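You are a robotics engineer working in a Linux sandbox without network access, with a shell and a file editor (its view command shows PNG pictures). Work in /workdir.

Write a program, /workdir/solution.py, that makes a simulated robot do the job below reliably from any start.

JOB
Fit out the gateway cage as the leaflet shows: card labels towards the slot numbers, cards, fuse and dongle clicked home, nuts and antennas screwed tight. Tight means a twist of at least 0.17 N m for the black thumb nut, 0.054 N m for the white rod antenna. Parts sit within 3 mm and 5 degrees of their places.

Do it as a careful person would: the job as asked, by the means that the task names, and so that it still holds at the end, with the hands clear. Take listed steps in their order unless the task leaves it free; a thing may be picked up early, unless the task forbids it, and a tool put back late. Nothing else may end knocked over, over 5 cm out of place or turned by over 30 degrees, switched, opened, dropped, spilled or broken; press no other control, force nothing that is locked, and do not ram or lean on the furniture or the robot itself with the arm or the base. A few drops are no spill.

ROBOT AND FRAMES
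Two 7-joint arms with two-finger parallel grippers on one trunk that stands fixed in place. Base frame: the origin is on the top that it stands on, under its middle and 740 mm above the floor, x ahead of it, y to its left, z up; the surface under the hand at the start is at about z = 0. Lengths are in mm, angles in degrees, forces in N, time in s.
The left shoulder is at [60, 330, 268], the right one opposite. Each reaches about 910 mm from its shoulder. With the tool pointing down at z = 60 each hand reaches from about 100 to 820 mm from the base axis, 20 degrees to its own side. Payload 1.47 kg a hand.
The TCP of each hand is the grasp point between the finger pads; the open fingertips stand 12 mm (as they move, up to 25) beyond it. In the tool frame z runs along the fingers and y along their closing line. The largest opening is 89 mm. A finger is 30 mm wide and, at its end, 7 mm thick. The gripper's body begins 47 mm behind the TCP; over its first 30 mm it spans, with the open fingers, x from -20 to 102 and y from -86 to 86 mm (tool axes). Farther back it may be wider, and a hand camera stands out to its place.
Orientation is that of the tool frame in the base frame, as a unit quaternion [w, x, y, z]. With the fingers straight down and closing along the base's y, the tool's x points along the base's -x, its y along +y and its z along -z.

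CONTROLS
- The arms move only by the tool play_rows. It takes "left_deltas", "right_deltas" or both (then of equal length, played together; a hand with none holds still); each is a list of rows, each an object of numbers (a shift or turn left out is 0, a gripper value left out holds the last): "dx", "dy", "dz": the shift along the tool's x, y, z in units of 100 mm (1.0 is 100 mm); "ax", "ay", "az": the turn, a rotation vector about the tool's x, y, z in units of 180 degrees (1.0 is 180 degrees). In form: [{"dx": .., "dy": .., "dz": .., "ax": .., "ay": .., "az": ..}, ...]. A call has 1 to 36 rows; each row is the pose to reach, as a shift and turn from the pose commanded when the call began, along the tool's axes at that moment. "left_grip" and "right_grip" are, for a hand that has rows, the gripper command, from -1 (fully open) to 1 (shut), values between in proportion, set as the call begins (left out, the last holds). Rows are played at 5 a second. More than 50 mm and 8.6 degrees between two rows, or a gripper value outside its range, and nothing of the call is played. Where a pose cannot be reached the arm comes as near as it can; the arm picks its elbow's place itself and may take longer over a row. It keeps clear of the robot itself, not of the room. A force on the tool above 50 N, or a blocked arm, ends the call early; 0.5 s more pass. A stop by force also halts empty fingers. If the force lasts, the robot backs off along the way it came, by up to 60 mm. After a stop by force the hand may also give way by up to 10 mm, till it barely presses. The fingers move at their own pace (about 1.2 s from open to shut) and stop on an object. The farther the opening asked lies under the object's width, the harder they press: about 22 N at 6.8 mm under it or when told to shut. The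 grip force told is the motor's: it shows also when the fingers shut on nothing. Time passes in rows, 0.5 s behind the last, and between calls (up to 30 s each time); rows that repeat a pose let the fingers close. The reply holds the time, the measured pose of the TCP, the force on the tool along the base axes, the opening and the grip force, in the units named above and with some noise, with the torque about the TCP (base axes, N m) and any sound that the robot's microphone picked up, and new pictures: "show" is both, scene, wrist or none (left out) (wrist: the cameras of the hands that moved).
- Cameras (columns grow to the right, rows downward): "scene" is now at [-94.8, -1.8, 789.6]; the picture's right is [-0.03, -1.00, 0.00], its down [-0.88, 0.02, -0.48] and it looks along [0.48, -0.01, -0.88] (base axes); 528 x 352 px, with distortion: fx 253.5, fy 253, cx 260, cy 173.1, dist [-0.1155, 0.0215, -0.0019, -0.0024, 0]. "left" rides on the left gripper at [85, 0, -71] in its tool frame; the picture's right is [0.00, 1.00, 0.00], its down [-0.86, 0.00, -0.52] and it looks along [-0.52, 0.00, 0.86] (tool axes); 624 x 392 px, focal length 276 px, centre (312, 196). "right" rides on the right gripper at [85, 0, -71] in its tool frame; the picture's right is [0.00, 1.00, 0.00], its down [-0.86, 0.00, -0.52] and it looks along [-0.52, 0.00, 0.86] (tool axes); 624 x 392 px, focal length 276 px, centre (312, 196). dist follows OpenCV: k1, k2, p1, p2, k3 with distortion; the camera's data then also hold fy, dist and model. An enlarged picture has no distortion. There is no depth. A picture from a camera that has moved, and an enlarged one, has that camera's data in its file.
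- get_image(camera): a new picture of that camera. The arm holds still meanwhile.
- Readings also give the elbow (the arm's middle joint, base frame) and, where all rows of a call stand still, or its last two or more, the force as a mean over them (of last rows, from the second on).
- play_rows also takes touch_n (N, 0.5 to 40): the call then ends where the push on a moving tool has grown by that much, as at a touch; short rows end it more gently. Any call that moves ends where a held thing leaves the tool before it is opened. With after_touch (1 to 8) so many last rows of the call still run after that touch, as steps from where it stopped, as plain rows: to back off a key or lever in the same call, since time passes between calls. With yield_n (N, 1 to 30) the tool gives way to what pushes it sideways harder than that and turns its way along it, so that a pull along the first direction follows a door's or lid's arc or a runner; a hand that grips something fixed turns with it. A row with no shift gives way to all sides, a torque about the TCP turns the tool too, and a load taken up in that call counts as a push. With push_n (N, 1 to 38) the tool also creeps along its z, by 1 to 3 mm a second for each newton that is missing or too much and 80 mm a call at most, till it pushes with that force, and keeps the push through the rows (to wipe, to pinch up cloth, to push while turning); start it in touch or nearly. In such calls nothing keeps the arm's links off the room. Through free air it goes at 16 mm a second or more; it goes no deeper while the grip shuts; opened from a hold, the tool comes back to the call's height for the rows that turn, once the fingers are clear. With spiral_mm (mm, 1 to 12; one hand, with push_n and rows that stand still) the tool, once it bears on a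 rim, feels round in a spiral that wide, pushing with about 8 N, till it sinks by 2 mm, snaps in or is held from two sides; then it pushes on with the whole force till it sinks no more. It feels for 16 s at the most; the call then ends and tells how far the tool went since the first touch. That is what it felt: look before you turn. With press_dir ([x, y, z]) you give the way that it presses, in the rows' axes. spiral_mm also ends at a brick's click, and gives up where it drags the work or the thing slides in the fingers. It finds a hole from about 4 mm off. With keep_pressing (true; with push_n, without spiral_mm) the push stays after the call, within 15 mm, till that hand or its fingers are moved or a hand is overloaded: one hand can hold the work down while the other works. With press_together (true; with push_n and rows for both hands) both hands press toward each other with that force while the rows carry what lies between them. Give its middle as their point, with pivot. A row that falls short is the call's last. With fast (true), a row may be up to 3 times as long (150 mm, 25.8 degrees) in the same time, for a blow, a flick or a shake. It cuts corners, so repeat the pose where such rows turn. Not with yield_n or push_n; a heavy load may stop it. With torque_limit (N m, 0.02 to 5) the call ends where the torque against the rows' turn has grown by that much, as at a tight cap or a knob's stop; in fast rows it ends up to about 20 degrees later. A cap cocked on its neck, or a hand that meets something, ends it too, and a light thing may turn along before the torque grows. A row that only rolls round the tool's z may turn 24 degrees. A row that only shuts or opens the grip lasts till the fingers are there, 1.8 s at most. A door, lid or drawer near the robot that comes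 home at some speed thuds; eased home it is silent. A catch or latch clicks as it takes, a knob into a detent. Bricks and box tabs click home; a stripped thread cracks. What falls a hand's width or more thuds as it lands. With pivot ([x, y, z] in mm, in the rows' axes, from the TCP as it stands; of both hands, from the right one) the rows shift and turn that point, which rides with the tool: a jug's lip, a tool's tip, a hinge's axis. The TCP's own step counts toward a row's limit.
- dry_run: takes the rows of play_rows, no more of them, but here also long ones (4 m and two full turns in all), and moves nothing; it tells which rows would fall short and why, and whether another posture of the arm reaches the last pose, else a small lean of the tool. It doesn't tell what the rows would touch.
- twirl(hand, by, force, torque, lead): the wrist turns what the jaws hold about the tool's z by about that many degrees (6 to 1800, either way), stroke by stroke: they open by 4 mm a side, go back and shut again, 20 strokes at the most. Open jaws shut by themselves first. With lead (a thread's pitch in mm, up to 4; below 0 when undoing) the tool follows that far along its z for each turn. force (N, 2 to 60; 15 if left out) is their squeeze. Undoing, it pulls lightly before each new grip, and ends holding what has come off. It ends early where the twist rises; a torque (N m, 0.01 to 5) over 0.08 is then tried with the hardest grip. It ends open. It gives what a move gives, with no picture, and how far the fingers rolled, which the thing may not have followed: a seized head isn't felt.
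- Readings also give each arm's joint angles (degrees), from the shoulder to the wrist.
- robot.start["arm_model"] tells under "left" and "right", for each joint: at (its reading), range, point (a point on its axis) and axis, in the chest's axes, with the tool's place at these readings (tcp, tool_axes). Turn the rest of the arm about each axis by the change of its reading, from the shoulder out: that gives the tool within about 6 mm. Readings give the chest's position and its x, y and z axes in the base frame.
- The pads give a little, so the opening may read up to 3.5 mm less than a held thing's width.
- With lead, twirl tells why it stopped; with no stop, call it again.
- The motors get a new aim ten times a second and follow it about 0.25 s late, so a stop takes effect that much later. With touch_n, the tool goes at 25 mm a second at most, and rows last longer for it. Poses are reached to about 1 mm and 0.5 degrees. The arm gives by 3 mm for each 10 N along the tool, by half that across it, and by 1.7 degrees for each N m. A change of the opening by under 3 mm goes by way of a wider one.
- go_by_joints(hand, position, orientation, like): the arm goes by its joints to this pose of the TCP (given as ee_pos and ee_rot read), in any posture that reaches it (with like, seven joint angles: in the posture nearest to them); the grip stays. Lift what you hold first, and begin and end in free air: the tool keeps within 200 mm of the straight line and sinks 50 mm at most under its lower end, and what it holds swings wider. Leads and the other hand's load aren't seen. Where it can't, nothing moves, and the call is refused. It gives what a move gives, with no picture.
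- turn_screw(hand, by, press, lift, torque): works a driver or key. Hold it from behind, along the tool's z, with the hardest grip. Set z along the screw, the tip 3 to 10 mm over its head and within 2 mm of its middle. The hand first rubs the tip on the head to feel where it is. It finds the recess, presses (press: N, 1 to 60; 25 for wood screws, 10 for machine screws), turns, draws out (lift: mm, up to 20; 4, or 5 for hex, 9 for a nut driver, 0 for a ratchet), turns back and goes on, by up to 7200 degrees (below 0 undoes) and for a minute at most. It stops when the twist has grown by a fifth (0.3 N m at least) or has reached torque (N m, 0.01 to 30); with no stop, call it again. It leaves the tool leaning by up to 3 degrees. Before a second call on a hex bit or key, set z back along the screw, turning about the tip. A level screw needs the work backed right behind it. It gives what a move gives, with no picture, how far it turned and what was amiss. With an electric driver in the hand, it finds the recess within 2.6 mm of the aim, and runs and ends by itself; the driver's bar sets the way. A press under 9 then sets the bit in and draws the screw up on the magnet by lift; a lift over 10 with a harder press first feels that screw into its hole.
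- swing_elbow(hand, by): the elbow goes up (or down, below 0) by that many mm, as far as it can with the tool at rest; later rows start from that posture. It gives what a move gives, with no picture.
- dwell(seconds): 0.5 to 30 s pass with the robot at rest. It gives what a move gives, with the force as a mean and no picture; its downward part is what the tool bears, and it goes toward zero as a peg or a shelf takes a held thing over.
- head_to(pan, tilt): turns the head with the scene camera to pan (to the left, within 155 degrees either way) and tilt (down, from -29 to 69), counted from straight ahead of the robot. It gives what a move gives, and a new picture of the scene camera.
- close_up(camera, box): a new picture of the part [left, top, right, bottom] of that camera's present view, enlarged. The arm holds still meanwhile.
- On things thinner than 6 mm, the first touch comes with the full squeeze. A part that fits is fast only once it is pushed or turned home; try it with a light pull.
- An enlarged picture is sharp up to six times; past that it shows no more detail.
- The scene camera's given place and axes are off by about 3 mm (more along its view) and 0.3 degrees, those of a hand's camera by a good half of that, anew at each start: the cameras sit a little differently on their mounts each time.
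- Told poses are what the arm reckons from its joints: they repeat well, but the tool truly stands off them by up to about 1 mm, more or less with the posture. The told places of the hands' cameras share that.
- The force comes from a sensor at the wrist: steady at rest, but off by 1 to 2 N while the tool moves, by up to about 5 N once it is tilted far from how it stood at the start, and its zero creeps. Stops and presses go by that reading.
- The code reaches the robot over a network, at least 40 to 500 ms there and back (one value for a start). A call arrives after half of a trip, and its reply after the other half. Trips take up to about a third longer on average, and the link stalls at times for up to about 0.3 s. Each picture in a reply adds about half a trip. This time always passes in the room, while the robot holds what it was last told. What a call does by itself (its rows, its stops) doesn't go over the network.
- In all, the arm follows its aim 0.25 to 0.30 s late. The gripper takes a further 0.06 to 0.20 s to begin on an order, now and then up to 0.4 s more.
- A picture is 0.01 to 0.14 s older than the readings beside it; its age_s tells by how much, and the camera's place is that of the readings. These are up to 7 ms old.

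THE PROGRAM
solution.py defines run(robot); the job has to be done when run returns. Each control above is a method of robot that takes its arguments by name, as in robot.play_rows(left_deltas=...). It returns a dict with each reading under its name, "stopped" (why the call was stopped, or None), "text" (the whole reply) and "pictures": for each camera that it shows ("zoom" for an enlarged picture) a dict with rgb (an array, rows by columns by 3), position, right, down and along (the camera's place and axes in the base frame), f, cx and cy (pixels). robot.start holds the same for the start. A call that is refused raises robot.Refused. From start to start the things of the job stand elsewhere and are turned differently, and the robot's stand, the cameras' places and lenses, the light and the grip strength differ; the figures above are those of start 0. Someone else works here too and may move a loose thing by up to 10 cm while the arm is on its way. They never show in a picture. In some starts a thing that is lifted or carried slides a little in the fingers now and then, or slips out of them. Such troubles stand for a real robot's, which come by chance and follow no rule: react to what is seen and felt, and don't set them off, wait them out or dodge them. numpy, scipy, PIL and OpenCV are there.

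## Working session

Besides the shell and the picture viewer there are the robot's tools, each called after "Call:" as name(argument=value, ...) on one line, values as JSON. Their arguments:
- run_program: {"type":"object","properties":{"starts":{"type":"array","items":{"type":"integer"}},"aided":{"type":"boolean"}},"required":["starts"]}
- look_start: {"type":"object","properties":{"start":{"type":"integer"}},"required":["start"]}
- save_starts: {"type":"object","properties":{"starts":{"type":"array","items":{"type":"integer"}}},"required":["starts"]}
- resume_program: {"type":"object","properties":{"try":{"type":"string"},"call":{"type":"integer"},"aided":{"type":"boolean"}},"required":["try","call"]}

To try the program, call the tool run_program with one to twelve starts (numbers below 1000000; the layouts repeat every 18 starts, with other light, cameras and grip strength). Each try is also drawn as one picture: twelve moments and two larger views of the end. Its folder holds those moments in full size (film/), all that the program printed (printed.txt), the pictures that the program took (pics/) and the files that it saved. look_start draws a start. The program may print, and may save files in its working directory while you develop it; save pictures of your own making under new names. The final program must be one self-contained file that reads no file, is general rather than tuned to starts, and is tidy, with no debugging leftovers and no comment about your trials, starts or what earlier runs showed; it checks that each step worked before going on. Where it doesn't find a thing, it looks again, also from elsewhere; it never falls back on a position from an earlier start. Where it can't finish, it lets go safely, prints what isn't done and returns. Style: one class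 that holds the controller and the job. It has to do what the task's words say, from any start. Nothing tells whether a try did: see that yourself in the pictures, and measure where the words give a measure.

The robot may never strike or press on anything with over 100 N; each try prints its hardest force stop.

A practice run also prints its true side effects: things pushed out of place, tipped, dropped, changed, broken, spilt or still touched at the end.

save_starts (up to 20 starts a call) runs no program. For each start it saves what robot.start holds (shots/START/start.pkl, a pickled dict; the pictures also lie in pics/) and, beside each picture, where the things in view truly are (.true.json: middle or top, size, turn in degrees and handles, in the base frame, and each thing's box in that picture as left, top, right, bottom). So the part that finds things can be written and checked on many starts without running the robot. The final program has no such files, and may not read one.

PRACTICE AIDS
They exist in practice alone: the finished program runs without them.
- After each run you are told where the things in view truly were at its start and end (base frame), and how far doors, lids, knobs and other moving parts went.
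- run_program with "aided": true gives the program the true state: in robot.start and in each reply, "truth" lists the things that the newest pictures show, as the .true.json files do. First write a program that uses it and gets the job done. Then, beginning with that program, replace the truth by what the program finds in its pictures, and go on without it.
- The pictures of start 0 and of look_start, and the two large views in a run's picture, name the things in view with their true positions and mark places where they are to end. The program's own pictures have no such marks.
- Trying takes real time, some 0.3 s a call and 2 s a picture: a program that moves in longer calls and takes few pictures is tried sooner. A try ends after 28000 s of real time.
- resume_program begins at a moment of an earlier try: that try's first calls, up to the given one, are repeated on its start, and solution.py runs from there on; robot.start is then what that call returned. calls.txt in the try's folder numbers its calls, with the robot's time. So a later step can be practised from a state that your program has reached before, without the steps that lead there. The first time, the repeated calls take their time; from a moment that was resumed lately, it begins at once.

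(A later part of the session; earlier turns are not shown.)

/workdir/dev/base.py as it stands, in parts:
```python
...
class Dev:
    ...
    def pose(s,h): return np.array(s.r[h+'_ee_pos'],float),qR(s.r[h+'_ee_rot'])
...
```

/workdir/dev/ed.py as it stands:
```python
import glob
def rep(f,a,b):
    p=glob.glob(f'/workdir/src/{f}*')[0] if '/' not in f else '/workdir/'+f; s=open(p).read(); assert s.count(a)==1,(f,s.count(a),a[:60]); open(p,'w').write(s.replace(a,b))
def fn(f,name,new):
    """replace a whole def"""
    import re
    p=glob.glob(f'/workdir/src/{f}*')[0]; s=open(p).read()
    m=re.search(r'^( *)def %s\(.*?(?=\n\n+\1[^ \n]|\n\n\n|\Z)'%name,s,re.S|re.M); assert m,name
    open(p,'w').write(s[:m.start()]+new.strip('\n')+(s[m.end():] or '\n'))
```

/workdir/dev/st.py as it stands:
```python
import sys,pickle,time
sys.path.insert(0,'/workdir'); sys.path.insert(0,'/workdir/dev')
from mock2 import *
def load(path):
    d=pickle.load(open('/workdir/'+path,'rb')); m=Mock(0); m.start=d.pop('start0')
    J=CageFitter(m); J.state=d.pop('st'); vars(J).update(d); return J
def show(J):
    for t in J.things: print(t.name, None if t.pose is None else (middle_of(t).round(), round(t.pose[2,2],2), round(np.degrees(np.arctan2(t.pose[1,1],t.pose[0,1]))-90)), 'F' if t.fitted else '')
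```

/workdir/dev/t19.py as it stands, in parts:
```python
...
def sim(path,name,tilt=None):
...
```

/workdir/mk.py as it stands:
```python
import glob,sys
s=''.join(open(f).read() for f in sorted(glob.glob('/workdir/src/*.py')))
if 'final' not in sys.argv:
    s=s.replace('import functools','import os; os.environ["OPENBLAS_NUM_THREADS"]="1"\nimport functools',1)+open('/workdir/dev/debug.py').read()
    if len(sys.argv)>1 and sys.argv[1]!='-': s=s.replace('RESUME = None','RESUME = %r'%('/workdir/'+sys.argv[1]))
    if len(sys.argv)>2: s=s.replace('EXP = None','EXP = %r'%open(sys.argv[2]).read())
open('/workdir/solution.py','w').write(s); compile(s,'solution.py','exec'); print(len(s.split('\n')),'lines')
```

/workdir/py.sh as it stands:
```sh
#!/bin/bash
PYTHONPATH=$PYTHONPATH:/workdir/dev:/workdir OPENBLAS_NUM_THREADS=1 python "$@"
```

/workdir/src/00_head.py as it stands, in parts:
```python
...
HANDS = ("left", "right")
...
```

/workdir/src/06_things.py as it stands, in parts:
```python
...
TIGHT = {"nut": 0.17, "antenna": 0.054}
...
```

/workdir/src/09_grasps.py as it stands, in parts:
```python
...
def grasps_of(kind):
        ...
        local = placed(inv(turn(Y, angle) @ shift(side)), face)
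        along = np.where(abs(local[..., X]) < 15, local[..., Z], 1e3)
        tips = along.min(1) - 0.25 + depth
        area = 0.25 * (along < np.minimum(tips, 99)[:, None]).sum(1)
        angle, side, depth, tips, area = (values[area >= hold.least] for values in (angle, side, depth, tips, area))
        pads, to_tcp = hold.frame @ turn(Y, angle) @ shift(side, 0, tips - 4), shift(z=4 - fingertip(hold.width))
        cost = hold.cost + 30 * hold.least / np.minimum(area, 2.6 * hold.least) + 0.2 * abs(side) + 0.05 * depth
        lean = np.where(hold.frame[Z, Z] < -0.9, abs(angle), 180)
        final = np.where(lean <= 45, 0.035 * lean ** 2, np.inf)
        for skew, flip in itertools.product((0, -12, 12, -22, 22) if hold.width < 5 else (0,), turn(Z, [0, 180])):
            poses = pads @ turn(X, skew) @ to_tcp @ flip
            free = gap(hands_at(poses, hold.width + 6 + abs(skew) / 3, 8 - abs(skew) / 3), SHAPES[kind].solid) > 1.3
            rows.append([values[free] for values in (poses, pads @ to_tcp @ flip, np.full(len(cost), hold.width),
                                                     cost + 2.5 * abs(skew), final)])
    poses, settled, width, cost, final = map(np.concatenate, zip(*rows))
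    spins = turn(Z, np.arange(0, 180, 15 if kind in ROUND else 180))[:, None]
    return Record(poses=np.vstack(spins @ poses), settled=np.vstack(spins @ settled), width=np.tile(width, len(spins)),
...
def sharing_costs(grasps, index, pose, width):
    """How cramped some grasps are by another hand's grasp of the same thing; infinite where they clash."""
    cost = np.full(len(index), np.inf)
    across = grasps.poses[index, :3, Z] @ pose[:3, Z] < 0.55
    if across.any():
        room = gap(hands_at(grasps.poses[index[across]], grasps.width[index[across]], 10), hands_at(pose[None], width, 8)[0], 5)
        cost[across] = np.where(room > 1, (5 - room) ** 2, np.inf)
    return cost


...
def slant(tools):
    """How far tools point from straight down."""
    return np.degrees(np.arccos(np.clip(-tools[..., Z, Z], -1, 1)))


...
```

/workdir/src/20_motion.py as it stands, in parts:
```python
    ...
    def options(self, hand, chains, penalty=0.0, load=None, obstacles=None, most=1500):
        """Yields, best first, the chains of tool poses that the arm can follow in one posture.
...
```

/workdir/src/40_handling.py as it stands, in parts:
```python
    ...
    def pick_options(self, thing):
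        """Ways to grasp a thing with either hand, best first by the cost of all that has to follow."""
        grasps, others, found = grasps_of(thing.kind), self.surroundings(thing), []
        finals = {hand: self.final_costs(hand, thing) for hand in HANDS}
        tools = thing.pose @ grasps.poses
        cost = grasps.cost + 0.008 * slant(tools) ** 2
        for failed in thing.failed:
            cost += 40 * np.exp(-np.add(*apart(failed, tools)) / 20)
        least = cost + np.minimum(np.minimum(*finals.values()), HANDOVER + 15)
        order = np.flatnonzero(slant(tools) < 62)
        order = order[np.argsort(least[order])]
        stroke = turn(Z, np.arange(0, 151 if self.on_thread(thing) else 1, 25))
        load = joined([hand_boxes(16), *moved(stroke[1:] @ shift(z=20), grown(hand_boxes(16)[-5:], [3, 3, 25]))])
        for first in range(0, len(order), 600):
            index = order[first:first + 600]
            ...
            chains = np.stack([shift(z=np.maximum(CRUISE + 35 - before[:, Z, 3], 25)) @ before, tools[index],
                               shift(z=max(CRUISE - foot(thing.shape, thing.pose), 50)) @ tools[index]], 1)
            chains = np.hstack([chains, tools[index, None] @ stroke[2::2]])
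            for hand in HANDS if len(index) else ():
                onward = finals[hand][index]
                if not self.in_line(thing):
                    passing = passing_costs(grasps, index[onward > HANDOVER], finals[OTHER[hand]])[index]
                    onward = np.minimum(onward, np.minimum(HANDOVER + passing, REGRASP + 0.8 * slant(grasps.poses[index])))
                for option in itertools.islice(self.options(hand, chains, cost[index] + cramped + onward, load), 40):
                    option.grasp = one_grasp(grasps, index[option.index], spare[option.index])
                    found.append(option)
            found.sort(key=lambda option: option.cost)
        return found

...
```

```bash
cd /workdir && ./py.sh - <<'E'
from ed import *
rep('09','across = grasps.poses[index, :3, Z] @ pose[:3, Z] < 0.55','across = abs(grasps.poses[index, :3, Z] @ pose[:3, Z] + 0.1) < 0.65')
rep('40','''        """Ways to grasp a thing with either hand, best first by the cost of all that has to follow."""
''','''        """Ways to grasp a thing with either hand, best first by the cost of all that has to follow.

        The more tries have failed, the more is left to chance.
        """
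''')
rep('40','''        tools = thing.pose @ grasps.poses
        cost = grasps.cost + 0.008 * slant(tools) ** 2
''','''        tools, chance = thing.pose @ grasps.poses, 10 * max(thing.tries - 2, 0)
        cost = grasps.cost + 0.008 * slant(tools) ** 2 + tools[:, :3, Z] @ self.random.normal(0, chance, 3)
''')
rep('40','''                for option in itertools.islice(self.options(hand, chains, cost[index] + cramped + onward, load), 40):''','''                penalty = cost[index] + cramped + onward + 3 * chance * (hand == HANDS[thing.tries % 2])
                for option in itertools.islice(self.options(hand, chains, penalty, load), 40):''')
E
python mk.py; ./py.sh - <<'E'
from t19 import *
for tilt in (90,180): sim('runs/029_start27/state1348.pkl','nut 2',tilt)
sim('runs/029_start29/state1150.pkl','nut 2',180)
for n in ('fuse','dongle','antenna of slot 3'): sim('runs/029_start29/state1150.pkl',n,90);
E
(./py.sh dev/mock2.py 0 1 2 3 4 5 6 7 8 > /tmp/m1.txt 2>&1 & ./py.sh dev/mock2.py 9 10 11 12 13 14 15 16 17 > /tmp/m2.txt 2>&1 & wait); cat /tmp/m1.txt /tmp/m2.txt
```

```text
2050 lines
029_start27/state1348.pkl nut 2 90 l c135 lean90 sl0 HAND
029_start27/state1348.pkl nut 2 180 r c136 lean150 sl30 HAND
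029_start29/state1150.pkl nut 2 180 r c137 lean150 sl30 HAND
029_start29/state1150.pkl fuse 90 r c327 lean60 sl30 down [  77. -143.] tilt 90 drop 0 t6 | l c284 lean75 sl15 down [444. -51.] tilt 90 drop -0 t6 | l c92 lean90 sl0 HAND
029_start29/state1150.pkl dongle 90 NOPICK
029_start29/state1150.pkl antenna of slot 3 90 l c87 lean90 sl0 HAND
0 fan:r22 fil:r26 gre:l77>13 red:r21 bla:r43 yel:l21 ora:l17 blu:r72>8 gre:l25 loc:r36 nut:l26Tr18 nut:r43Tl17 fus:r14 don:l34/15 ant:l14Tl14 ant:l15Tl14 t28
1 fan:r17 fil:r23 gre:l102>10 red:r75>18 bla:r83>11 yel:l86>14 ora:l18 blu:l17 gre:r95>9 loc:r54 nut:l24Tl19 nut:l25Tl16 fus:r127>8 don:r36/15 ant:l25/15Tl15 ant:r38/15Tl15 t28
2 fan:r54/15 fil:r65/15 gre:r110>13 red:r78>15 bla:r83>8 yel:l142>32 ora:l80>21 blu:l18 gre:l24 loc:r46 nut:l19Tl16 nut:l24Tl18 fus:l24/15 don:r45/15 ant:l25/15Tl22 ant:r38/15Tl15 t26
3 fan:r25 fil:r26 gre:r35/15 red:r80>13 bla:r70>10 yel:r101>12 ora:l15 blu:l20 gre:r88>13 loc:l65 nut:l21Tl17 nut:l31/15Tl16 fus:r30/15 don:r37/15 ant:l25/15Tl13 t20
4 fan:r20 fil:r23 gre:r92>17 red:l20 bla:r72>8 yel:r136>8 ora:r89>12 blu:r104>9 gre:l21 loc:r62 nut:r19Tl18 nut:l41/15Tl18 fus:r15 don:r29/15 ant:l25/15Tl15 ant:r37/15Tl15 t23
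5 fan:r33/15 fil:r24 gre:r80>17 red:l19 bla:r120f>14 yel:r85>14 ora:l15 blu:r77>12 gre:r77>10 loc:r54 nut:r21Tl18 nut:l23Tl16 fus:r17 don:r36/15 ant:l25/15Tl13 t21
6 fan:l36/15 fil:r34 gre:r55/15 red:r78>67 bla:r162f>78 yel:l27 ora:r86>23 blu:l18 gre:r78>12 loc:l71 nut:r36Tl18 nut:l24Tl18 fus:r25 don:r44/15 ant:l28/15Tl17 ant:r46/15Tr51 t24
7 fan:r18 fil:r27 gre:l91>10 red:!!NOPICK0 [208. 281.  17.] bla:r83>11 yel:l90>9 ora:l21 blu:r18 gre:r75>13 loc:r32 nut:l35/15Tr19 nut:r27Tl18 fus:l37/15 don:l15 ant:l13Tl13 ant:l14Tl13 t23
8 fan:r32/15 fil:r39/15 gre:l98>10 red:l22 bla:r114>10 yel:r124/45 ora:r18 blu:r16 gre:l78>15 loc:r30 nut:r34Tl18 nut:l20Tr18 fus:r99>8 don:l33/15 ant:l74>19Tl15 t33
9 fan:r72f fil:r23 gre:l77>37 red:l22 bla:l79>13 yel:l22 ora:r72>8 blu:r75>11 gre:l21 loc:r54 nut:r21Tl18 nut:l39Tl15 fus:r23 don:r36/15 ant:l25/15Tl15 ant:r39/15Tl15 t31
10 fan:r20 fil:r26 gre:l117>13 red:r79>8 bla:r22 yel:r74>13 ora:l77>16 blu:r78>14 gre:l93>7 loc:r38 nut:l21Tr18 nut:l18Tl15 fus:l30/15 don:l34/15 ant:l14Tr15 t21
11 fan:r27 fil:r45 gre:l71>15 red:r23 bla:l98>12 yel:l164>11 ora:r17 blu:r23 gre:r78>8 loc:r35 nut:r42/15Tl25 nut:r35/15Tr16 fus:r99f/30 don:l21 ant:l20Tr16 ant:l15Tl13 t28
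12 fan:l19 fil:r27 gre:r89>11 red:l21 bla:r18 yel:r79>9 ora:r72>9 blu:r91>14 gre:l84>10 loc:r38 nut:r44/15Tr21 nut:l20Tl15 fus:r43/15 don:l34/15 ant:l14Tr15 t20
13 fan:r33/15 fil:r32/15 gre:l110>22 red:l86>58 bla:l83>9 yel:l89>15 ora:l24 blu:l31 gre:l129>23 loc:l101 nut:l61/15Tl102 nut:l31Tr19 fus:l24/15 don:l21 ant:r16Tr13 ant:l16Tl14 t27
14 fan:r50/15 fil:r26 gre:l77>17 red:r21 bla:!!NOPICK0 [ 477. -105.   17.] yel:l31 ora:l20 blu:l18 gre:l27 loc:r39 nut:r21Tr18 fus:l57/30 don:l34/15 ant:l15Tr15 ant:l15Tr16 t18
15 fan:l27 fil:r25 gre:l77>7 red:l133f>32 bla:r77>15 yel:l84>15 ora:l19 blu:r93>14 gre:l117>15 loc:l106 nut:l40/15Tr19 nut:r23Tr15 fus:r14 don:l15 ant:l13Tl14 ant:l14Tr15 t24
16 fan:r26 fil:r27 gre:r83>6 red:l22 bla:l97>14 yel:r86>8 ora:l17 blu:r74>16 gre:l22 loc:r42 nut:l31Tl15 nut:l17Tl15 fus:l26/15 don:r55/15 ant:l25/15Tl16 t21
17 fan:r25 fil:r28 gre:r90>13 red:l20 bla:r40 yel:l95>16 ora:r82>15 blu:r82>34 gre:l21 loc:l66 nut:l27Tl16 nut:l41Tl15 fus:r31 don:r36/15 ant:l25/15Tl15 ant:r38/15Tl15 t28
```

```bash
cd /workdir && ./py.sh - <<'E'
from ed import *
rep('09','final = np.where(lean <= 45, 0.035 * lean ** 2, np.inf)','final = np.where(lean <= 45, 0.035 * lean ** 2 + 40 * (kind in TIGHT) * (lean + abs(side) > 0), np.inf)')
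E
python mk.py; ./py.sh dev/mock2.py 1 11; ./py.sh - <<'E'
from t19 import *
sim('runs/029_start27/state1290.pkl','nut 2');sim('runs/029_start29/state0814.pkl','nut 1');sim('runs/029_start29/state1150.pkl','nut 2',180)
E
```

```text
2050 lines
1 fan:r17 fil:r23 gre:l102>10 red:r75>18 bla:r83>11 yel:l86>14 ora:l18 blu:l17 gre:r95>9 loc:r54 nut:l24Tl19 nut:l25Tl16 fus:r127>8 don:r36/15 ant:r77Tl15 ant:r67Tl15 t38
11 fan:r27 fil:r45 gre:l71>15 red:r23 bla:l98>12 yel:l164>11 ora:r17 blu:r23 gre:r78>8 loc:r35 nut:r82/15Tl25 nut:r75/15Tr16 fus:r99f/30 don:l21 ant:l20Tr16 ant:l15Tl13 t28
029_start27/state1290.pkl nut 2 None r c287 lean60 sl8 down [524. 134.] tilt 48 drop 0 t6 | r c92 lean15 sl33 FIT
029_start29/state0814.pkl nut 1 None r c87 lean15 sl16 FIT
029_start29/state1150.pkl nut 2 180 r c177 lean150 sl30 HAND
```

Call:
run_program(starts=[45,47,37,38,39,42,44,49,50,51])

```text
start 45: the program ran to its end; ended at 2340 s after 1182 calls; force stops 1, the hardest at 50 N; side effects: none; picture: runs/032_start45/film.png
truly, at the start (base frame, mm): gateway cage middle [336.0, -160.0, 51.0], turned -90.0 degrees; white dust filter middle [408.0, -521.0, 48.0], turned -90.0 degrees; lock bar middle [264.0, 125.0, 16.0], turned -90.0 degrees; red supply card middle [408.0, 84.0, 48.0], turned -91.0 degrees; green input card middle [453.0, -161.0, 8.0], turned 177.0 degrees; yellow radio card middle [492.0, 252.0, 49.0], turned -47.0 degrees; black logic card middle [217.0, -114.0, 8.0], turned -16.0 degrees; green input card middle [409.0, 164.0, 48.0], turned -91.0 degrees; blue network card middle [246.0, 35.0, 20.0], turned 180.0 degrees; orange radio card middle [626.0, 118.0, 8.0], turned -1.0 degrees; black thumb nut middle [316.0, 50.0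, 13.0], turned 20.0 degrees; black thumb nut middle [160.0, 25.0, 9.0], turned 77.0 degrees; brown fuse carrier middle [419.0, -301.0, 17.0], turned 107.0 degrees; purple licence dongle middle [286.0, -470.0, 26.0], turned -90.0 degrees; white rod antenna middle [286.0, -365.0, 36.0], turned -90.0 degrees; white rod antenna middle [286.0, -415.0, 36.0], turned -90.0 degrees
truly, at the end (base frame, mm): gateway cage middle [336.0, -160.0, 51.0], turned -90.0 degrees; white dust filter middle [336.0, -63.0, 54.0], turned 90.0 degrees; fan cassette middle [335.0, -83.0, 54.0], turned 90.0 degrees; lock bar middle [289.0, -160.0, 85.0], turned -90.0 degrees; red supply card middle [336.0, -109.0, 54.0], turned -90.0 degrees; green input card middle [336.0, -205.0, 54.0], turned -90.0 degrees; yellow radio card middle [336.0, -157.0, 54.0], turned -90.0 degrees; black logic card middle [336.0, -181.0, 54.0], turned -90.0 degrees; green input card middle [336.0, -133.0, 54.0], turned -90.0 degrees; blue network card middle [336.0, -229.0, 54.0], turned -90.0 degrees; orange radio card middle [336.0, -253.0, 54.0], turned -90.0 degrees; black thumb nut middle [289.0, -274.0, 98.0], turned -150.0 degrees; black thumb nut middle [289.0, -45.0, 98.0], turned 17.0 degrees; brown fuse carrier middle [376.0, -109.0, 97.0], turned 112.0 degrees; purple licence dongle middle [376.0, -181.0, 102.0], turned -90.0 degrees; white rod antenna middle [376.0, -157.0, 116.0], turned -20.0 degrees
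the cage is fitted out

start 47: the program ran to its end; ended at 4605 s after 2548 calls; force stops 0; side effects: none; picture: runs/032_start47/film.png
truly, at the start (base frame, mm): gateway cage middle [247.0, 28.0, 51.0], turned -3.0 degrees; white dust filter middle [358.0, -371.0, 48.0], turned -90.0 degrees; fan cassette middle [387.0, -252.0, 48.0], turned 8.0 degrees; lock bar middle [214.0, 275.0, 16.0], turned -90.0 degrees; red supply card middle [358.0, 235.0, 48.0], turned -90.0 degrees; green input card middle [434.0, -123.0, 8.0], turned -80.0 degrees; yellow radio card middle [603.0, 275.0, 8.0], turned -33.0 degrees; black logic card middle [153.0, -164.0, 12.0], turned 136.0 degrees; green input card middle [455.0, 81.0, 8.0], turned 0.0 degrees; blue network card middle [281.0, 291.0, 44.0], turned -17.0 degrees; orange radio card middle [358.0, 274.0, 48.0], turned -90.0 degrees; black thumb nut middle [74.0, 146.0, 9.0], turned 120.0 degrees; black thumb nut middle [148.0, 199.0, 9.0], turned -1.0 degrees; brown fuse carrier middle [29.0, -222.0, 17.0], turned 173.0 degrees; purple licence dongle middle [236.0, -320.0, 26.0], turned -90.0 degrees; white rod antenna middle [236.0, -215.0, 36.0], turned -90.0 degrees
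truly, at the end (base frame, mm): gateway cage middle [380.0, -61.0, 57.0], turned -42.0 degrees; white dust filter middle [309.0, 5.0, 56.0], turned -42.0 degrees; fan cassette middle [323.0, -9.0, 57.0], turned -42.0 degrees; lock bar middle [349.0, -94.0, 92.0], turned -43.0 degrees; red supply card middle [343.0, -26.0, 58.0], turned -43.0 degrees; green input card middle [414.0, -91.0, 61.0], turned -42.0 degrees; yellow radio card middle [378.0, -59.0, 59.0], turned -42.0 degrees; black logic card middle [396.0, -75.0, 60.0], turned -42.0 degrees; green input card middle [361.0, -43.0, 59.0], turned -42.0 degrees; blue network card middle [431.0, -107.0, 62.0], turned -42.0 degrees; orange radio card middle [449.0, -123.0, 63.0], turned -42.0 degrees; black thumb nut middle [264.0, -16.0, 101.0], turned 100.0 degrees; black thumb nut middle [433.0, -170.0, 109.0], turned -136.0 degrees; brown fuse carrier middle [370.0, 5.0, 100.0], turned -22.0 degrees; purple licence dongle middle [423.0, -43.0, 107.0], turned -42.0 degrees; white rod antenna middle [476.0, -91.0, 127.0], turned -162.0 degrees
not done: antenna of slot 7

start 37: the program ran to its end; ended at 2327 s after 1111 calls; force stops 0; side effects: none; picture: runs/032_start37/film.png
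truly, at the start (base frame, mm): gateway cage middle [336.0, -160.0, 51.0], turned -90.0 degrees; white dust filter middle [408.0, -521.0, 48.0], turned -90.0 degrees; fan cassette middle [491.0, -219.0, 44.0], turned -32.0 degrees; lock bar middle [264.0, 125.0, 16.0], turned -90.0 degrees; red supply card middle [458.0, -47.0, 12.0], turned -130.0 degrees; green input card middle [202.0, -285.0, 8.0], turned -81.0 degrees; yellow radio card middle [414.0, 311.0, 10.0], turned 92.0 degrees; black logic card middle [233.0, -561.0, 15.0], turned -81.0 degrees; green input card middle [109.0, 124.0, 8.0], turned -25.0 degrees; blue network card middle [408.0, 45.0, 48.0], turned -90.0 degrees; orange radio card middle [408.0, 125.0, 48.0], turned -90.0 degrees; black thumb nut middle [231.0, -38.0, 9.0], turned 138.0 degrees; black thumb nut middle [180.0, -31.0, 9.0], turned -22.0 degrees; brown fuse carrier middle [359.0, -300.0, 7.0], turned 178.0 degrees; purple licence dongle middle [286.0, -470.0, 26.0], turned -90.0 degrees; white rod antenna middle [286.0, -365.0, 36.0], turned -90.0 degrees
truly, at the end (base frame, mm): gateway cage middle [336.0, -160.0, 51.0], turned -90.0 degrees; white dust filter middle [336.0, -63.0, 54.0], turned 90.0 degrees; fan cassette middle [336.0, -83.0, 54.0], turned -90.0 degrees; lock bar middle [289.0, -160.0, 85.0], turned -90.0 degrees; red supply card middle [336.0, -109.0, 54.0], turned -90.0 degrees; green input card middle [336.0, -133.0, 54.0], turned -90.0 degrees; yellow radio card middle [336.0, -157.0, 54.0], turned -90.0 degrees; black logic card middle [336.0, -181.0, 54.0], turned -90.0 degrees; green input card middle [336.0, -205.0, 54.0], turned -90.0 degrees; blue network card middle [336.0, -229.0, 54.0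], turned -90.0 degrees; orange radio card middle [336.0, -253.0, 54.0], turned -90.0 degrees; black thumb nut middle [289.0, -274.0, 98.0], turned 73.0 degrees; black thumb nut middle [289.0, -45.0, 98.0], turned -162.0 degrees; brown fuse carrier middle [376.0, -109.0, 97.0], turned -135.0 degrees; purple licence dongle middle [376.0, -181.0, 102.0], turned -89.0 degrees; white rod antenna middle [376.0, -157.0, 116.0], turned -45.0 degrees
the cage is fitted out

start 38: the program ran to its end; ended at 2166 s after 1061 calls; force stops 0; side effects: none; picture: runs/032_start38/film.png
truly, at the start (base frame, mm): gateway cage middle [272.0, -163.0, 51.0], turned 93.0 degrees; white dust filter middle [408.0, -521.0, 48.0], turned -90.0 degrees; fan cassette middle [268.0, -608.0, 44.0], turned 87.0 degrees; lock bar middle [264.0, 125.0, 16.0], turned -90.0 degrees; red supply card middle [132.0, 61.0, 8.0], turned 53.0 degrees; yellow radio card middle [644.0, 119.0, 8.0], turned -21.0 degrees; black logic card middle [436.0, -269.0, 8.0], turned -104.0 degrees; green input card middle [408.0, 165.0, 48.0], turned -90.0 degrees; blue network card middle [408.0, 45.0, 48.0], turned -90.0 degrees; orange radio card middle [470.0, -109.0, 8.0], turned 116.0 degrees; black thumb nut middle [373.0, -144.0, 9.0], turned -67.0 degrees; black thumb nut middle [489.0, 302.0, 9.0], turned 146.0 degrees; brown fuse carrier middle [385.0, -332.0, 21.0], turned 89.0 degrees; purple licence dongle middle [286.0, -470.0, 26.0], turned -90.0 degrees; white rod antenna middle [286.0, -365.0, 36.0], turned -90.0 degrees; white rod antenna middle [286.0, -415.0, 36.0], turned -90.0 degrees
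truly, at the end (base frame, mm): gateway cage middle [273.0, -163.0, 51.0], turned 93.0 degrees; white dust filter middle [279.0, -259.0, 54.0], turned 93.0 degrees; fan cassette middle [277.0, -240.0, 54.0], turned 93.0 degrees; lock bar middle [320.0, -160.0, 85.0], turned -87.0 degrees; red supply card middle [276.0, -214.0, 54.0], turned 93.0 degrees; green input card middle [270.0, -118.0, 54.0], turned 93.0 degrees; yellow radio card middle [273.0, -166.0, 54.0], turned 93.0 degrees; black logic card middle [271.0, -142.0, 54.0], turned 93.0 degrees; green input card middle [274.0, -189.0, 54.0], turned 93.0 degrees; blue network card middle [269.0, -94.0, 54.0], turned 93.0 degrees; orange radio card middle [267.0, -70.0, 54.0], turned 93.0 degrees; black thumb nut middle [326.0, -274.0, 98.0], turned -156.0 degrees; black thumb nut middle [313.0, -45.0, 98.0], turned 46.0 degrees; brown fuse carrier middle [236.0, -216.0, 97.0], turned 61.0 degrees; purple licence dongle middle [232.0, -144.0, 102.0], turned -86.0 degrees; white rod antenna middle [227.0, -72.0, 116.0], turned -132.0 degrees
the cage is fitted out

start 39: the program ran to its end; ended at 2227 s after 1099 calls; force stops 0; side effects: none; picture: runs/032_start39/film.png
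truly, at the start (base frame, mm): gateway cage middle [303.0, -186.0, 51.0], turned -97.0 degrees; white dust filter middle [408.0, -521.0, 48.0], turned -90.0 degrees; fan cassette middle [408.0, -465.0, 48.0], turned -90.0 degrees; lock bar middle [264.0, 125.0, 16.0], turned -90.0 degrees; red supply card middle [474.0, -92.0, 14.0], turned -145.0 degrees; green input card middle [408.0, -365.0, 48.0], turned -90.0 degrees; yellow radio card middle [174.0, 171.0, 8.0], turned -179.0 degrees; black logic card middle [357.0, -582.0, 12.0], turned -95.0 degrees; green input card middle [534.0, 213.0, 8.0], turned -172.0 degrees; blue network card middle [411.0, 30.0, 48.0], turned 88.0 degrees; orange radio card middle [408.0, 125.0, 48.0], turned -90.0 degrees; black thumb nut middle [314.0, 38.0, 13.0], turned 19.0 degrees; black thumb nut middle [313.0, 155.0, 13.0], turned -96.0 degrees; brown fuse carrier middle [333.0, -417.0, 21.0], turned 2.0 degrees; purple licence dongle middle [286.0, -470.0, 26.0], turned -90.0 degrees; white rod antenna middle [286.0, -365.0, 36.0], turned -90.0 degrees
truly, at the end (base frame, mm): gateway cage middle [303.0, -186.0, 51.0], turned -97.0 degrees; white dust filter middle [315.0, -89.0, 54.0], turned 83.0 degrees; fan cassette middle [312.0, -109.0, 54.0], turned -97.0 degrees; lock bar middle [256.0, -180.0, 85.0], turned -97.0 degrees; red supply card middle [309.0, -135.0, 54.0], turned -97.0 degrees; green input card middle [306.0, -159.0, 54.0], turned -97.0 degrees; yellow radio card middle [303.0, -183.0, 54.0], turned -97.0 degrees; black logic card middle [300.0, -206.0, 54.0], turned -97.0 degrees; green input card middle [297.0, -230.0, 54.0], turned -97.0 degrees; blue network card middle [294.0, -254.0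, 54.0], turned -97.0 degrees; orange radio card middle [291.0, -278.0, 54.0], turned -97.0 degrees; black thumb nut middle [242.0, -293.0, 98.0], turned -92.0 degrees; black thumb nut middle [271.0, -66.0, 98.0], turned 164.0 degrees; brown fuse carrier middle [349.0, -140.0, 97.0], turned 9.0 degrees; purple licence dongle middle [340.0, -211.0, 102.0], turned -95.0 degrees; white rod antenna middle [331.0, -283.0, 116.0], turned -97.0 degrees
the cage is fitted out

start 42: the program ran to its end; ended at 2558 s after 1294 calls; force stops 0; side effects: none; picture: runs/032_start42/film.png
truly, at the start (base frame, mm): gateway cage middle [286.0, -210.0, 51.0], turned -90.0 degrees; white dust filter middle [358.0, -571.0, 48.0], turned -90.0 degrees; fan cassette middle [172.0, -295.0, 44.0], turned -172.0 degrees; lock bar middle [214.0, 75.0, 16.0], turned -90.0 degrees; red supply card middle [434.0, -96.0, 11.0], turned -50.0 degrees; green input card middle [358.0, -415.0, 48.0], turned -90.0 degrees; yellow radio card middle [358.0, 155.0, 48.0], turned -90.0 degrees; green input card middle [138.0, 94.0, 9.0], turned 167.0 degrees; blue network card middle [358.0, -5.0, 48.0], turned -90.0 degrees; orange radio card middle [153.0, -119.0, 8.0], turned 178.0 degrees; black thumb nut middle [350.0, 223.0, 9.0], turned -180.0 degrees; black thumb nut middle [453.0, 8.0, 9.0], turned -27.0 degrees; brown fuse carrier middle [480.0, -623.0, 17.0], turned -30.0 degrees; purple licence dongle middle [236.0, -520.0, 26.0], turned -90.0 degrees; white rod antenna middle [236.0, -415.0, 36.0], turned -90.0 degrees; white rod antenna middle [236.0, -465.0, 36.0], turned -90.0 degrees
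truly, at the end (base frame, mm): gateway cage middle [286.0, -210.0, 51.0], turned -90.0 degrees; white dust filter middle [286.0, -113.0, 54.0], turned 90.0 degrees; fan cassette middle [286.0, -133.0, 54.0], turned 90.0 degrees; lock bar middle [239.0, -210.0, 85.0], turned -90.0 degrees; red supply card middle [286.0, -159.0, 54.0], turned -90.0 degrees; green input card middle [286.0, -183.0, 54.0], turned -90.0 degrees; yellow radio card middle [286.0, -207.0, 54.0], turned -90.0 degrees; black logic card middle [286.0, -231.0, 54.0], turned -90.0 degrees; green input card middle [286.0, -255.0, 54.0], turned -90.0 degrees; blue network card middle [286.0, -279.0, 54.0], turned -90.0 degrees; orange radio card middle [285.0, -303.0, 54.0], turned -90.0 degrees; black thumb nut middle [239.0, -96.0, 98.0], turned 60.0 degrees; black thumb nut middle [239.0, -325.0, 98.0], turned -45.0 degrees; brown fuse carrier middle [326.0, -159.0, 97.0], turned -43.0 degrees; purple licence dongle middle [326.0, -231.0, 102.0], turned -90.0 degrees; white rod antenna middle [325.0, -303.0, 116.0], turned -175.0 degrees
the cage is fitted out

start 44: the program ran to its end; ended at 2467 s after 1234 calls; force stops 0; side effects: none; picture: runs/032_start44/film.png
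truly, at the start (base frame, mm): gateway cage middle [319.0, -71.0, 51.0], turned 79.0 degrees; white dust filter middle [416.0, -416.0, 48.0], turned -90.0 degrees; fan cassette middle [416.0, -360.0, 48.0], turned -90.0 degrees; lock bar middle [264.0, 225.0, 16.0], turned -90.0 degrees; red supply card middle [408.0, 185.0, 48.0], turned -90.0 degrees; green input card middle [290.0, -297.0, 19.0], turned 2.0 degrees; yellow radio card middle [327.0, 159.0, 42.0], turned 176.0 degrees; black logic card middle [263.0, -504.0, 15.0], turned -90.0 degrees; green input card middle [593.0, 217.0, 8.0], turned 5.0 degrees; blue network card middle [408.0, 145.0, 48.0], turned -90.0 degrees; orange radio card middle [408.0, 225.0, 48.0], turned -90.0 degrees; black thumb nut middle [158.0, 195.0, 9.0], turned 145.0 degrees; black thumb nut middle [440.0, 79.0, 9.0], turned 145.0 degrees; brown fuse carrier middle [513.0, -428.0, 7.0], turned 92.0 degrees; purple licence dongle middle [294.0, -364.0, 26.0], turned -90.0 degrees; white rod antenna middle [329.0, -257.0, 10.0], turned -88.0 degrees
truly, at the end (base frame, mm): gateway cage middle [320.0, -70.0, 51.0], turned 79.0 degrees; white dust filter middle [302.0, -165.0, 54.0], turned 78.0 degrees; fan cassette middle [305.0, -146.0, 54.0], turned 79.0 degrees; lock bar middle [367.0, -80.0, 85.0], turned -101.0 degrees; red supply card middle [310.0, -121.0, 54.0], turned 79.0 degrees; green input card middle [329.0, -26.0, 54.0], turned 79.0 degrees; yellow radio card middle [320.0, -73.0, 54.0], turned 79.0 degrees; black logic card middle [325.0, -50.0, 54.0], turned 79.0 degrees; green input card middle [315.0, -97.0, 54.0], turned 79.0 degrees; blue network card middle [334.0, -3.0, 54.0], turned 79.0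 degrees; orange radio card middle [339.0, 21.0, 54.0], turned 79.0 degrees; black thumb nut middle [344.0, -192.0, 98.0], turned 77.0 degrees; black thumb nut middle [389.0, 33.0, 98.0], turned 62.0 degrees; brown fuse carrier middle [271.0, -113.0, 97.0], turned 64.0 degrees; purple licence dongle middle [285.0, -42.0, 102.0], turned -102.0 degrees; white rod antenna middle [281.0, -65.0, 116.0], turned 95.0 degrees
the cage is fitted out

start 49: the program ran to its end; ended at 2262 s after 1146 calls; force stops 0; side effects: none; picture: runs/032_start49/film.png
truly, at the start (base frame, mm): gateway cage middle [336.0, 240.0, 51.0], turned -90.0 degrees; white dust filter middle [408.0, -121.0, 48.0], turned -90.0 degrees; fan cassette middle [379.0, -224.0, 44.0], turned -83.0 degrees; lock bar middle [264.0, 525.0, 16.0], turned -90.0 degrees; red supply card middle [480.0, 189.0, 8.0], turned 151.0 degrees; green input card middle [178.0, 136.0, 8.0], turned -116.0 degrees; yellow radio card middle [434.0, 589.0, 28.0], turned 5.0 degrees; black logic card middle [153.0, -28.0, 8.0], turned -162.0 degrees; blue network card middle [408.0, 445.0, 48.0], turned -90.0 degrees; orange radio card middle [408.0, 525.0, 48.0], turned -90.0 degrees; black thumb nut middle [348.0, 390.0, 9.0], turned -104.0 degrees; black thumb nut middle [512.0, 362.0, 9.0], turned -48.0 degrees; brown fuse carrier middle [395.0, 84.0, 17.0], turned -167.0 degrees; purple licence dongle middle [286.0, -70.0, 26.0], turned -90.0 degrees; white rod antenna middle [286.0, 35.0, 36.0], turned -90.0 degrees; white rod antenna middle [286.0, -15.0, 36.0], turned -90.0 degrees
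truly, at the end (base frame, mm): gateway cage middle [336.0, 240.0, 51.0], turned -90.0 degrees; white dust filter middle [336.0, 337.0, 54.0], turned 90.0 degrees; fan cassette middle [336.0, 318.0, 54.0], turned 90.0 degrees; lock bar middle [288.0, 240.0, 85.0], turned 90.0 degrees; red supply card middle [336.0, 291.0, 54.0], turned -90.0 degrees; green input card middle [336.0, 267.0, 54.0], turned -90.0 degrees; yellow radio card middle [336.0, 243.0, 54.0], turned -90.0 degrees; black logic card middle [336.0, 219.0, 54.0], turned -90.0 degrees; green input card middle [336.0, 195.0, 54.0], turned -90.0 degrees; blue network card middle [336.0, 171.0, 54.0], turned -90.0 degrees; orange radio card middle [335.0, 147.0, 54.0], turned -90.0 degrees; black thumb nut middle [289.0, 126.0, 98.0], turned 40.0 degrees; black thumb nut middle [289.0, 355.0, 98.0], turned -157.0 degrees; brown fuse carrier middle [376.0, 291.0, 97.0], turned -148.0 degrees; purple licence dongle middle [375.0, 219.0, 102.0], turned -89.0 degrees; white rod antenna middle [376.0, 243.0, 116.0], turned -75.0 degrees
the cage is fitted out

start 50: the program ran to its end; ended at 2800 s after 1249 calls; force stops 0; side effects: none; picture: runs/032_start50/film.png
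truly, at the start (base frame, mm): gateway cage middle [305.0, -44.0, 51.0], turned -78.0 degrees; white dust filter middle [408.0, -421.0, 48.0], turned -90.0 degrees; fan cassette middle [191.0, -512.0, 44.0], turned 97.0 degrees; lock bar middle [253.0, 234.0, 16.0], turned -90.0 degrees; red supply card middle [397.0, 193.0, 48.0], turned -90.0 degrees; green input card middle [419.0, -320.0, 24.0], turned -174.0 degrees; yellow radio card middle [397.0, 313.0, 48.0], turned -90.0 degrees; black logic card middle [474.0, -105.0, 17.0], turned 72.0 degrees; green input card middle [397.0, 273.0, 48.0], turned -90.0 degrees; blue network card middle [396.0, 153.0, 48.0], turned -90.0 degrees; orange radio card middle [397.0, 233.0, 48.0], turned -90.0 degrees; black thumb nut middle [207.0, 315.0, 9.0], turned -32.0 degrees; brown fuse carrier middle [145.0, -254.0, 17.0], turned -80.0 degrees; purple licence dongle middle [286.0, -370.0, 26.0], turned -90.0 degrees; white rod antenna middle [286.0, -265.0, 36.0], turned -90.0 degrees; white rod antenna middle [286.0, -315.0, 36.0], turned -90.0 degrees
truly, at the end (base frame, mm): gateway cage middle [305.0, -44.0, 51.0], turned -78.0 degrees; white dust filter middle [285.0, 51.0, 54.0], turned 102.0 degrees; fan cassette middle [289.0, 31.0, 54.0], turned -78.0 degrees; lock bar middle [259.0, -54.0, 85.0], turned -78.0 degrees; red supply card middle [294.0, 6.0, 54.0], turned -78.0 degrees; green input card middle [314.0, -88.0, 54.0], turned -78.0 degrees; yellow radio card middle [304.0, -41.0, 54.0], turned -78.0 degrees; black logic card middle [309.0, -65.0, 54.0], turned -78.0 degrees; green input card middle [299.0, -18.0, 54.0], turned -78.0 degrees; blue network card middle [319.0, -112.0, 54.0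], turned -78.0 degrees; orange radio card middle [325.0, -135.0, 54.0], turned -78.0 degrees; black thumb nut middle [235.0, 58.0, 98.0], turned -146.0 degrees; black thumb nut middle [283.0, -166.0, 98.0], turned 136.0 degrees; brown fuse carrier middle [333.0, 14.0, 97.0], turned -129.0 degrees; purple licence dongle middle [349.0, -56.0, 102.0], turned 101.0 degrees; white rod antenna middle [343.0, -33.0, 116.0], turned -38.0 degrees
the cage is fitted out

start 51: the program ran to its end; ended at 2247 s after 1154 calls; force stops 0; side effects: none; picture: runs/032_start51/film.png
truly, at the start (base frame, mm): gateway cage middle [366.0, 125.0, 51.0], turned -88.0 degrees; white dust filter middle [408.0, -221.0, 48.0], turned -90.0 degrees; fan cassette middle [111.0, -97.0, 44.0], turned 137.0 degrees; lock bar middle [264.0, 425.0, 16.0], turned -90.0 degrees; green input card middle [195.0, -252.0, 12.0], turned -110.0 degrees; yellow radio card middle [391.0, 317.0, 29.0], turned -32.0 degrees; black logic card middle [223.0, 38.0, 8.0], turned -160.0 degrees; green input card middle [476.0, 195.0, 8.0], turned 16.0 degrees; blue network card middle [251.0, 234.0, 8.0], turned 176.0 degrees; orange radio card middle [408.0, 425.0, 48.0], turned -90.0 degrees; black thumb nut middle [310.0, 487.0, 13.0], turned -67.0 degrees; black thumb nut middle [265.0, 135.0, 9.0], turned -16.0 degrees; brown fuse carrier middle [401.0, -44.0, 21.0], turned 103.0 degrees; purple licence dongle middle [286.0, -170.0, 26.0], turned -90.0 degrees; white rod antenna middle [286.0, -65.0, 36.0], turned -90.0 degrees; white rod antenna middle [286.0, -115.0, 36.0], turned -90.0 degrees
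truly, at the end (base frame, mm): gateway cage middle [366.0, 125.0, 51.0], turned -88.0 degrees; white dust filter middle [363.0, 223.0, 54.0], turned -88.0 degrees; fan cassette middle [364.0, 203.0, 54.0], turned -88.0 degrees; lock bar middle [319.0, 124.0, 85.0], turned 92.0 degrees; red supply card middle [365.0, 177.0, 54.0], turned -88.0 degrees; green input card middle [367.0, 81.0, 54.0], turned -88.0 degrees; yellow radio card middle [366.0, 128.0, 54.0], turned -89.0 degrees; black logic card middle [367.0, 104.0, 54.0], turned -88.0 degrees; green input card middle [366.0, 153.0, 54.0], turned -88.0 degrees; blue network card middle [368.0, 56.0, 54.0], turned -88.0 degrees; orange radio card middle [369.0, 32.0, 54.0], turned -88.0 degrees; black thumb nut middle [316.0, 239.0, 98.0], turned -127.0 degrees; black thumb nut middle [322.0, 10.0, 98.0], turned -157.0 degrees; brown fuse carrier middle [405.0, 178.0, 97.0], turned 83.0 degrees; purple licence dongle middle [407.0, 106.0, 102.0], turned -89.0 degrees; white rod antenna middle [406.0, 129.0, 116.0], turned -43.0 degrees
the cage is fitted out
```

```bash
cd /workdir; ls runs | tail -15; grep -E "SAY" runs/032_start47/log.txt | cut -c1-220
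```

```text
029_start29
029_start34
029_start35
030_start18
031_start18
032_start37
032_start38
032_start39
032_start42
032_start44
032_start45
032_start47
032_start49
032_start50
032_start51
194 339 SAY the fan is fitted
234 399 SAY the filter is fitted
298 507 SAY the green card of slot 2 is fitted
345 585 SAY the red card of slot 1 is fitted
389 642 SAY the black card of slot 4 has moved
491 806 SAY the black card of slot 4 is fitted
557 918 SAY the yellow card of slot 3 is fitted
604 997 SAY the orange card of slot 7 is fitted
676 1118 SAY the blue card of slot 6 is fitted
742 1226 SAY the green card of slot 5 is fitted
828 1361 SAY the lock bar is fitted
903 1633 SAY the nut 1 is fitted
977 1902 SAY the nut 2 is fitted
991 1939 SAY the fingers didn't get round the fuse
1021 2005 SAY there is no way to the seat of the fuse
1072 2103 SAY the fuse is fitted
1118 2183 SAY the dongle is fitted
1190 2448 SAY the antenna of slot 3 is fitted
1244 2551 SAY the antenna of slot 7 didn't stay on its thread
1271 2604 SAY the antenna of slot 7 slipped out of the fingers
1434 2866 SAY the antenna of slot 7 isn't to be seen
1658 3218 SAY the antenna of slot 7 isn't to be seen
1758 3380 SAY the antenna of slot 7 isn't to be seen
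1871 3558 SAY the antenna of slot 7 isn't to be seen
1983 3728 SAY the antenna of slot 7 isn't to be seen
2208 4074 SAY the antenna of slot 7 isn't to be seen
2319 4247 SAY the antenna of slot 7 isn't to be seen
2430 4413 SAY the antenna of slot 7 isn't to be seen
2547 4601 SAY the antenna of slot 7 isn't to be seen
2548 4605 SAY not done: antenna of slot 7
```

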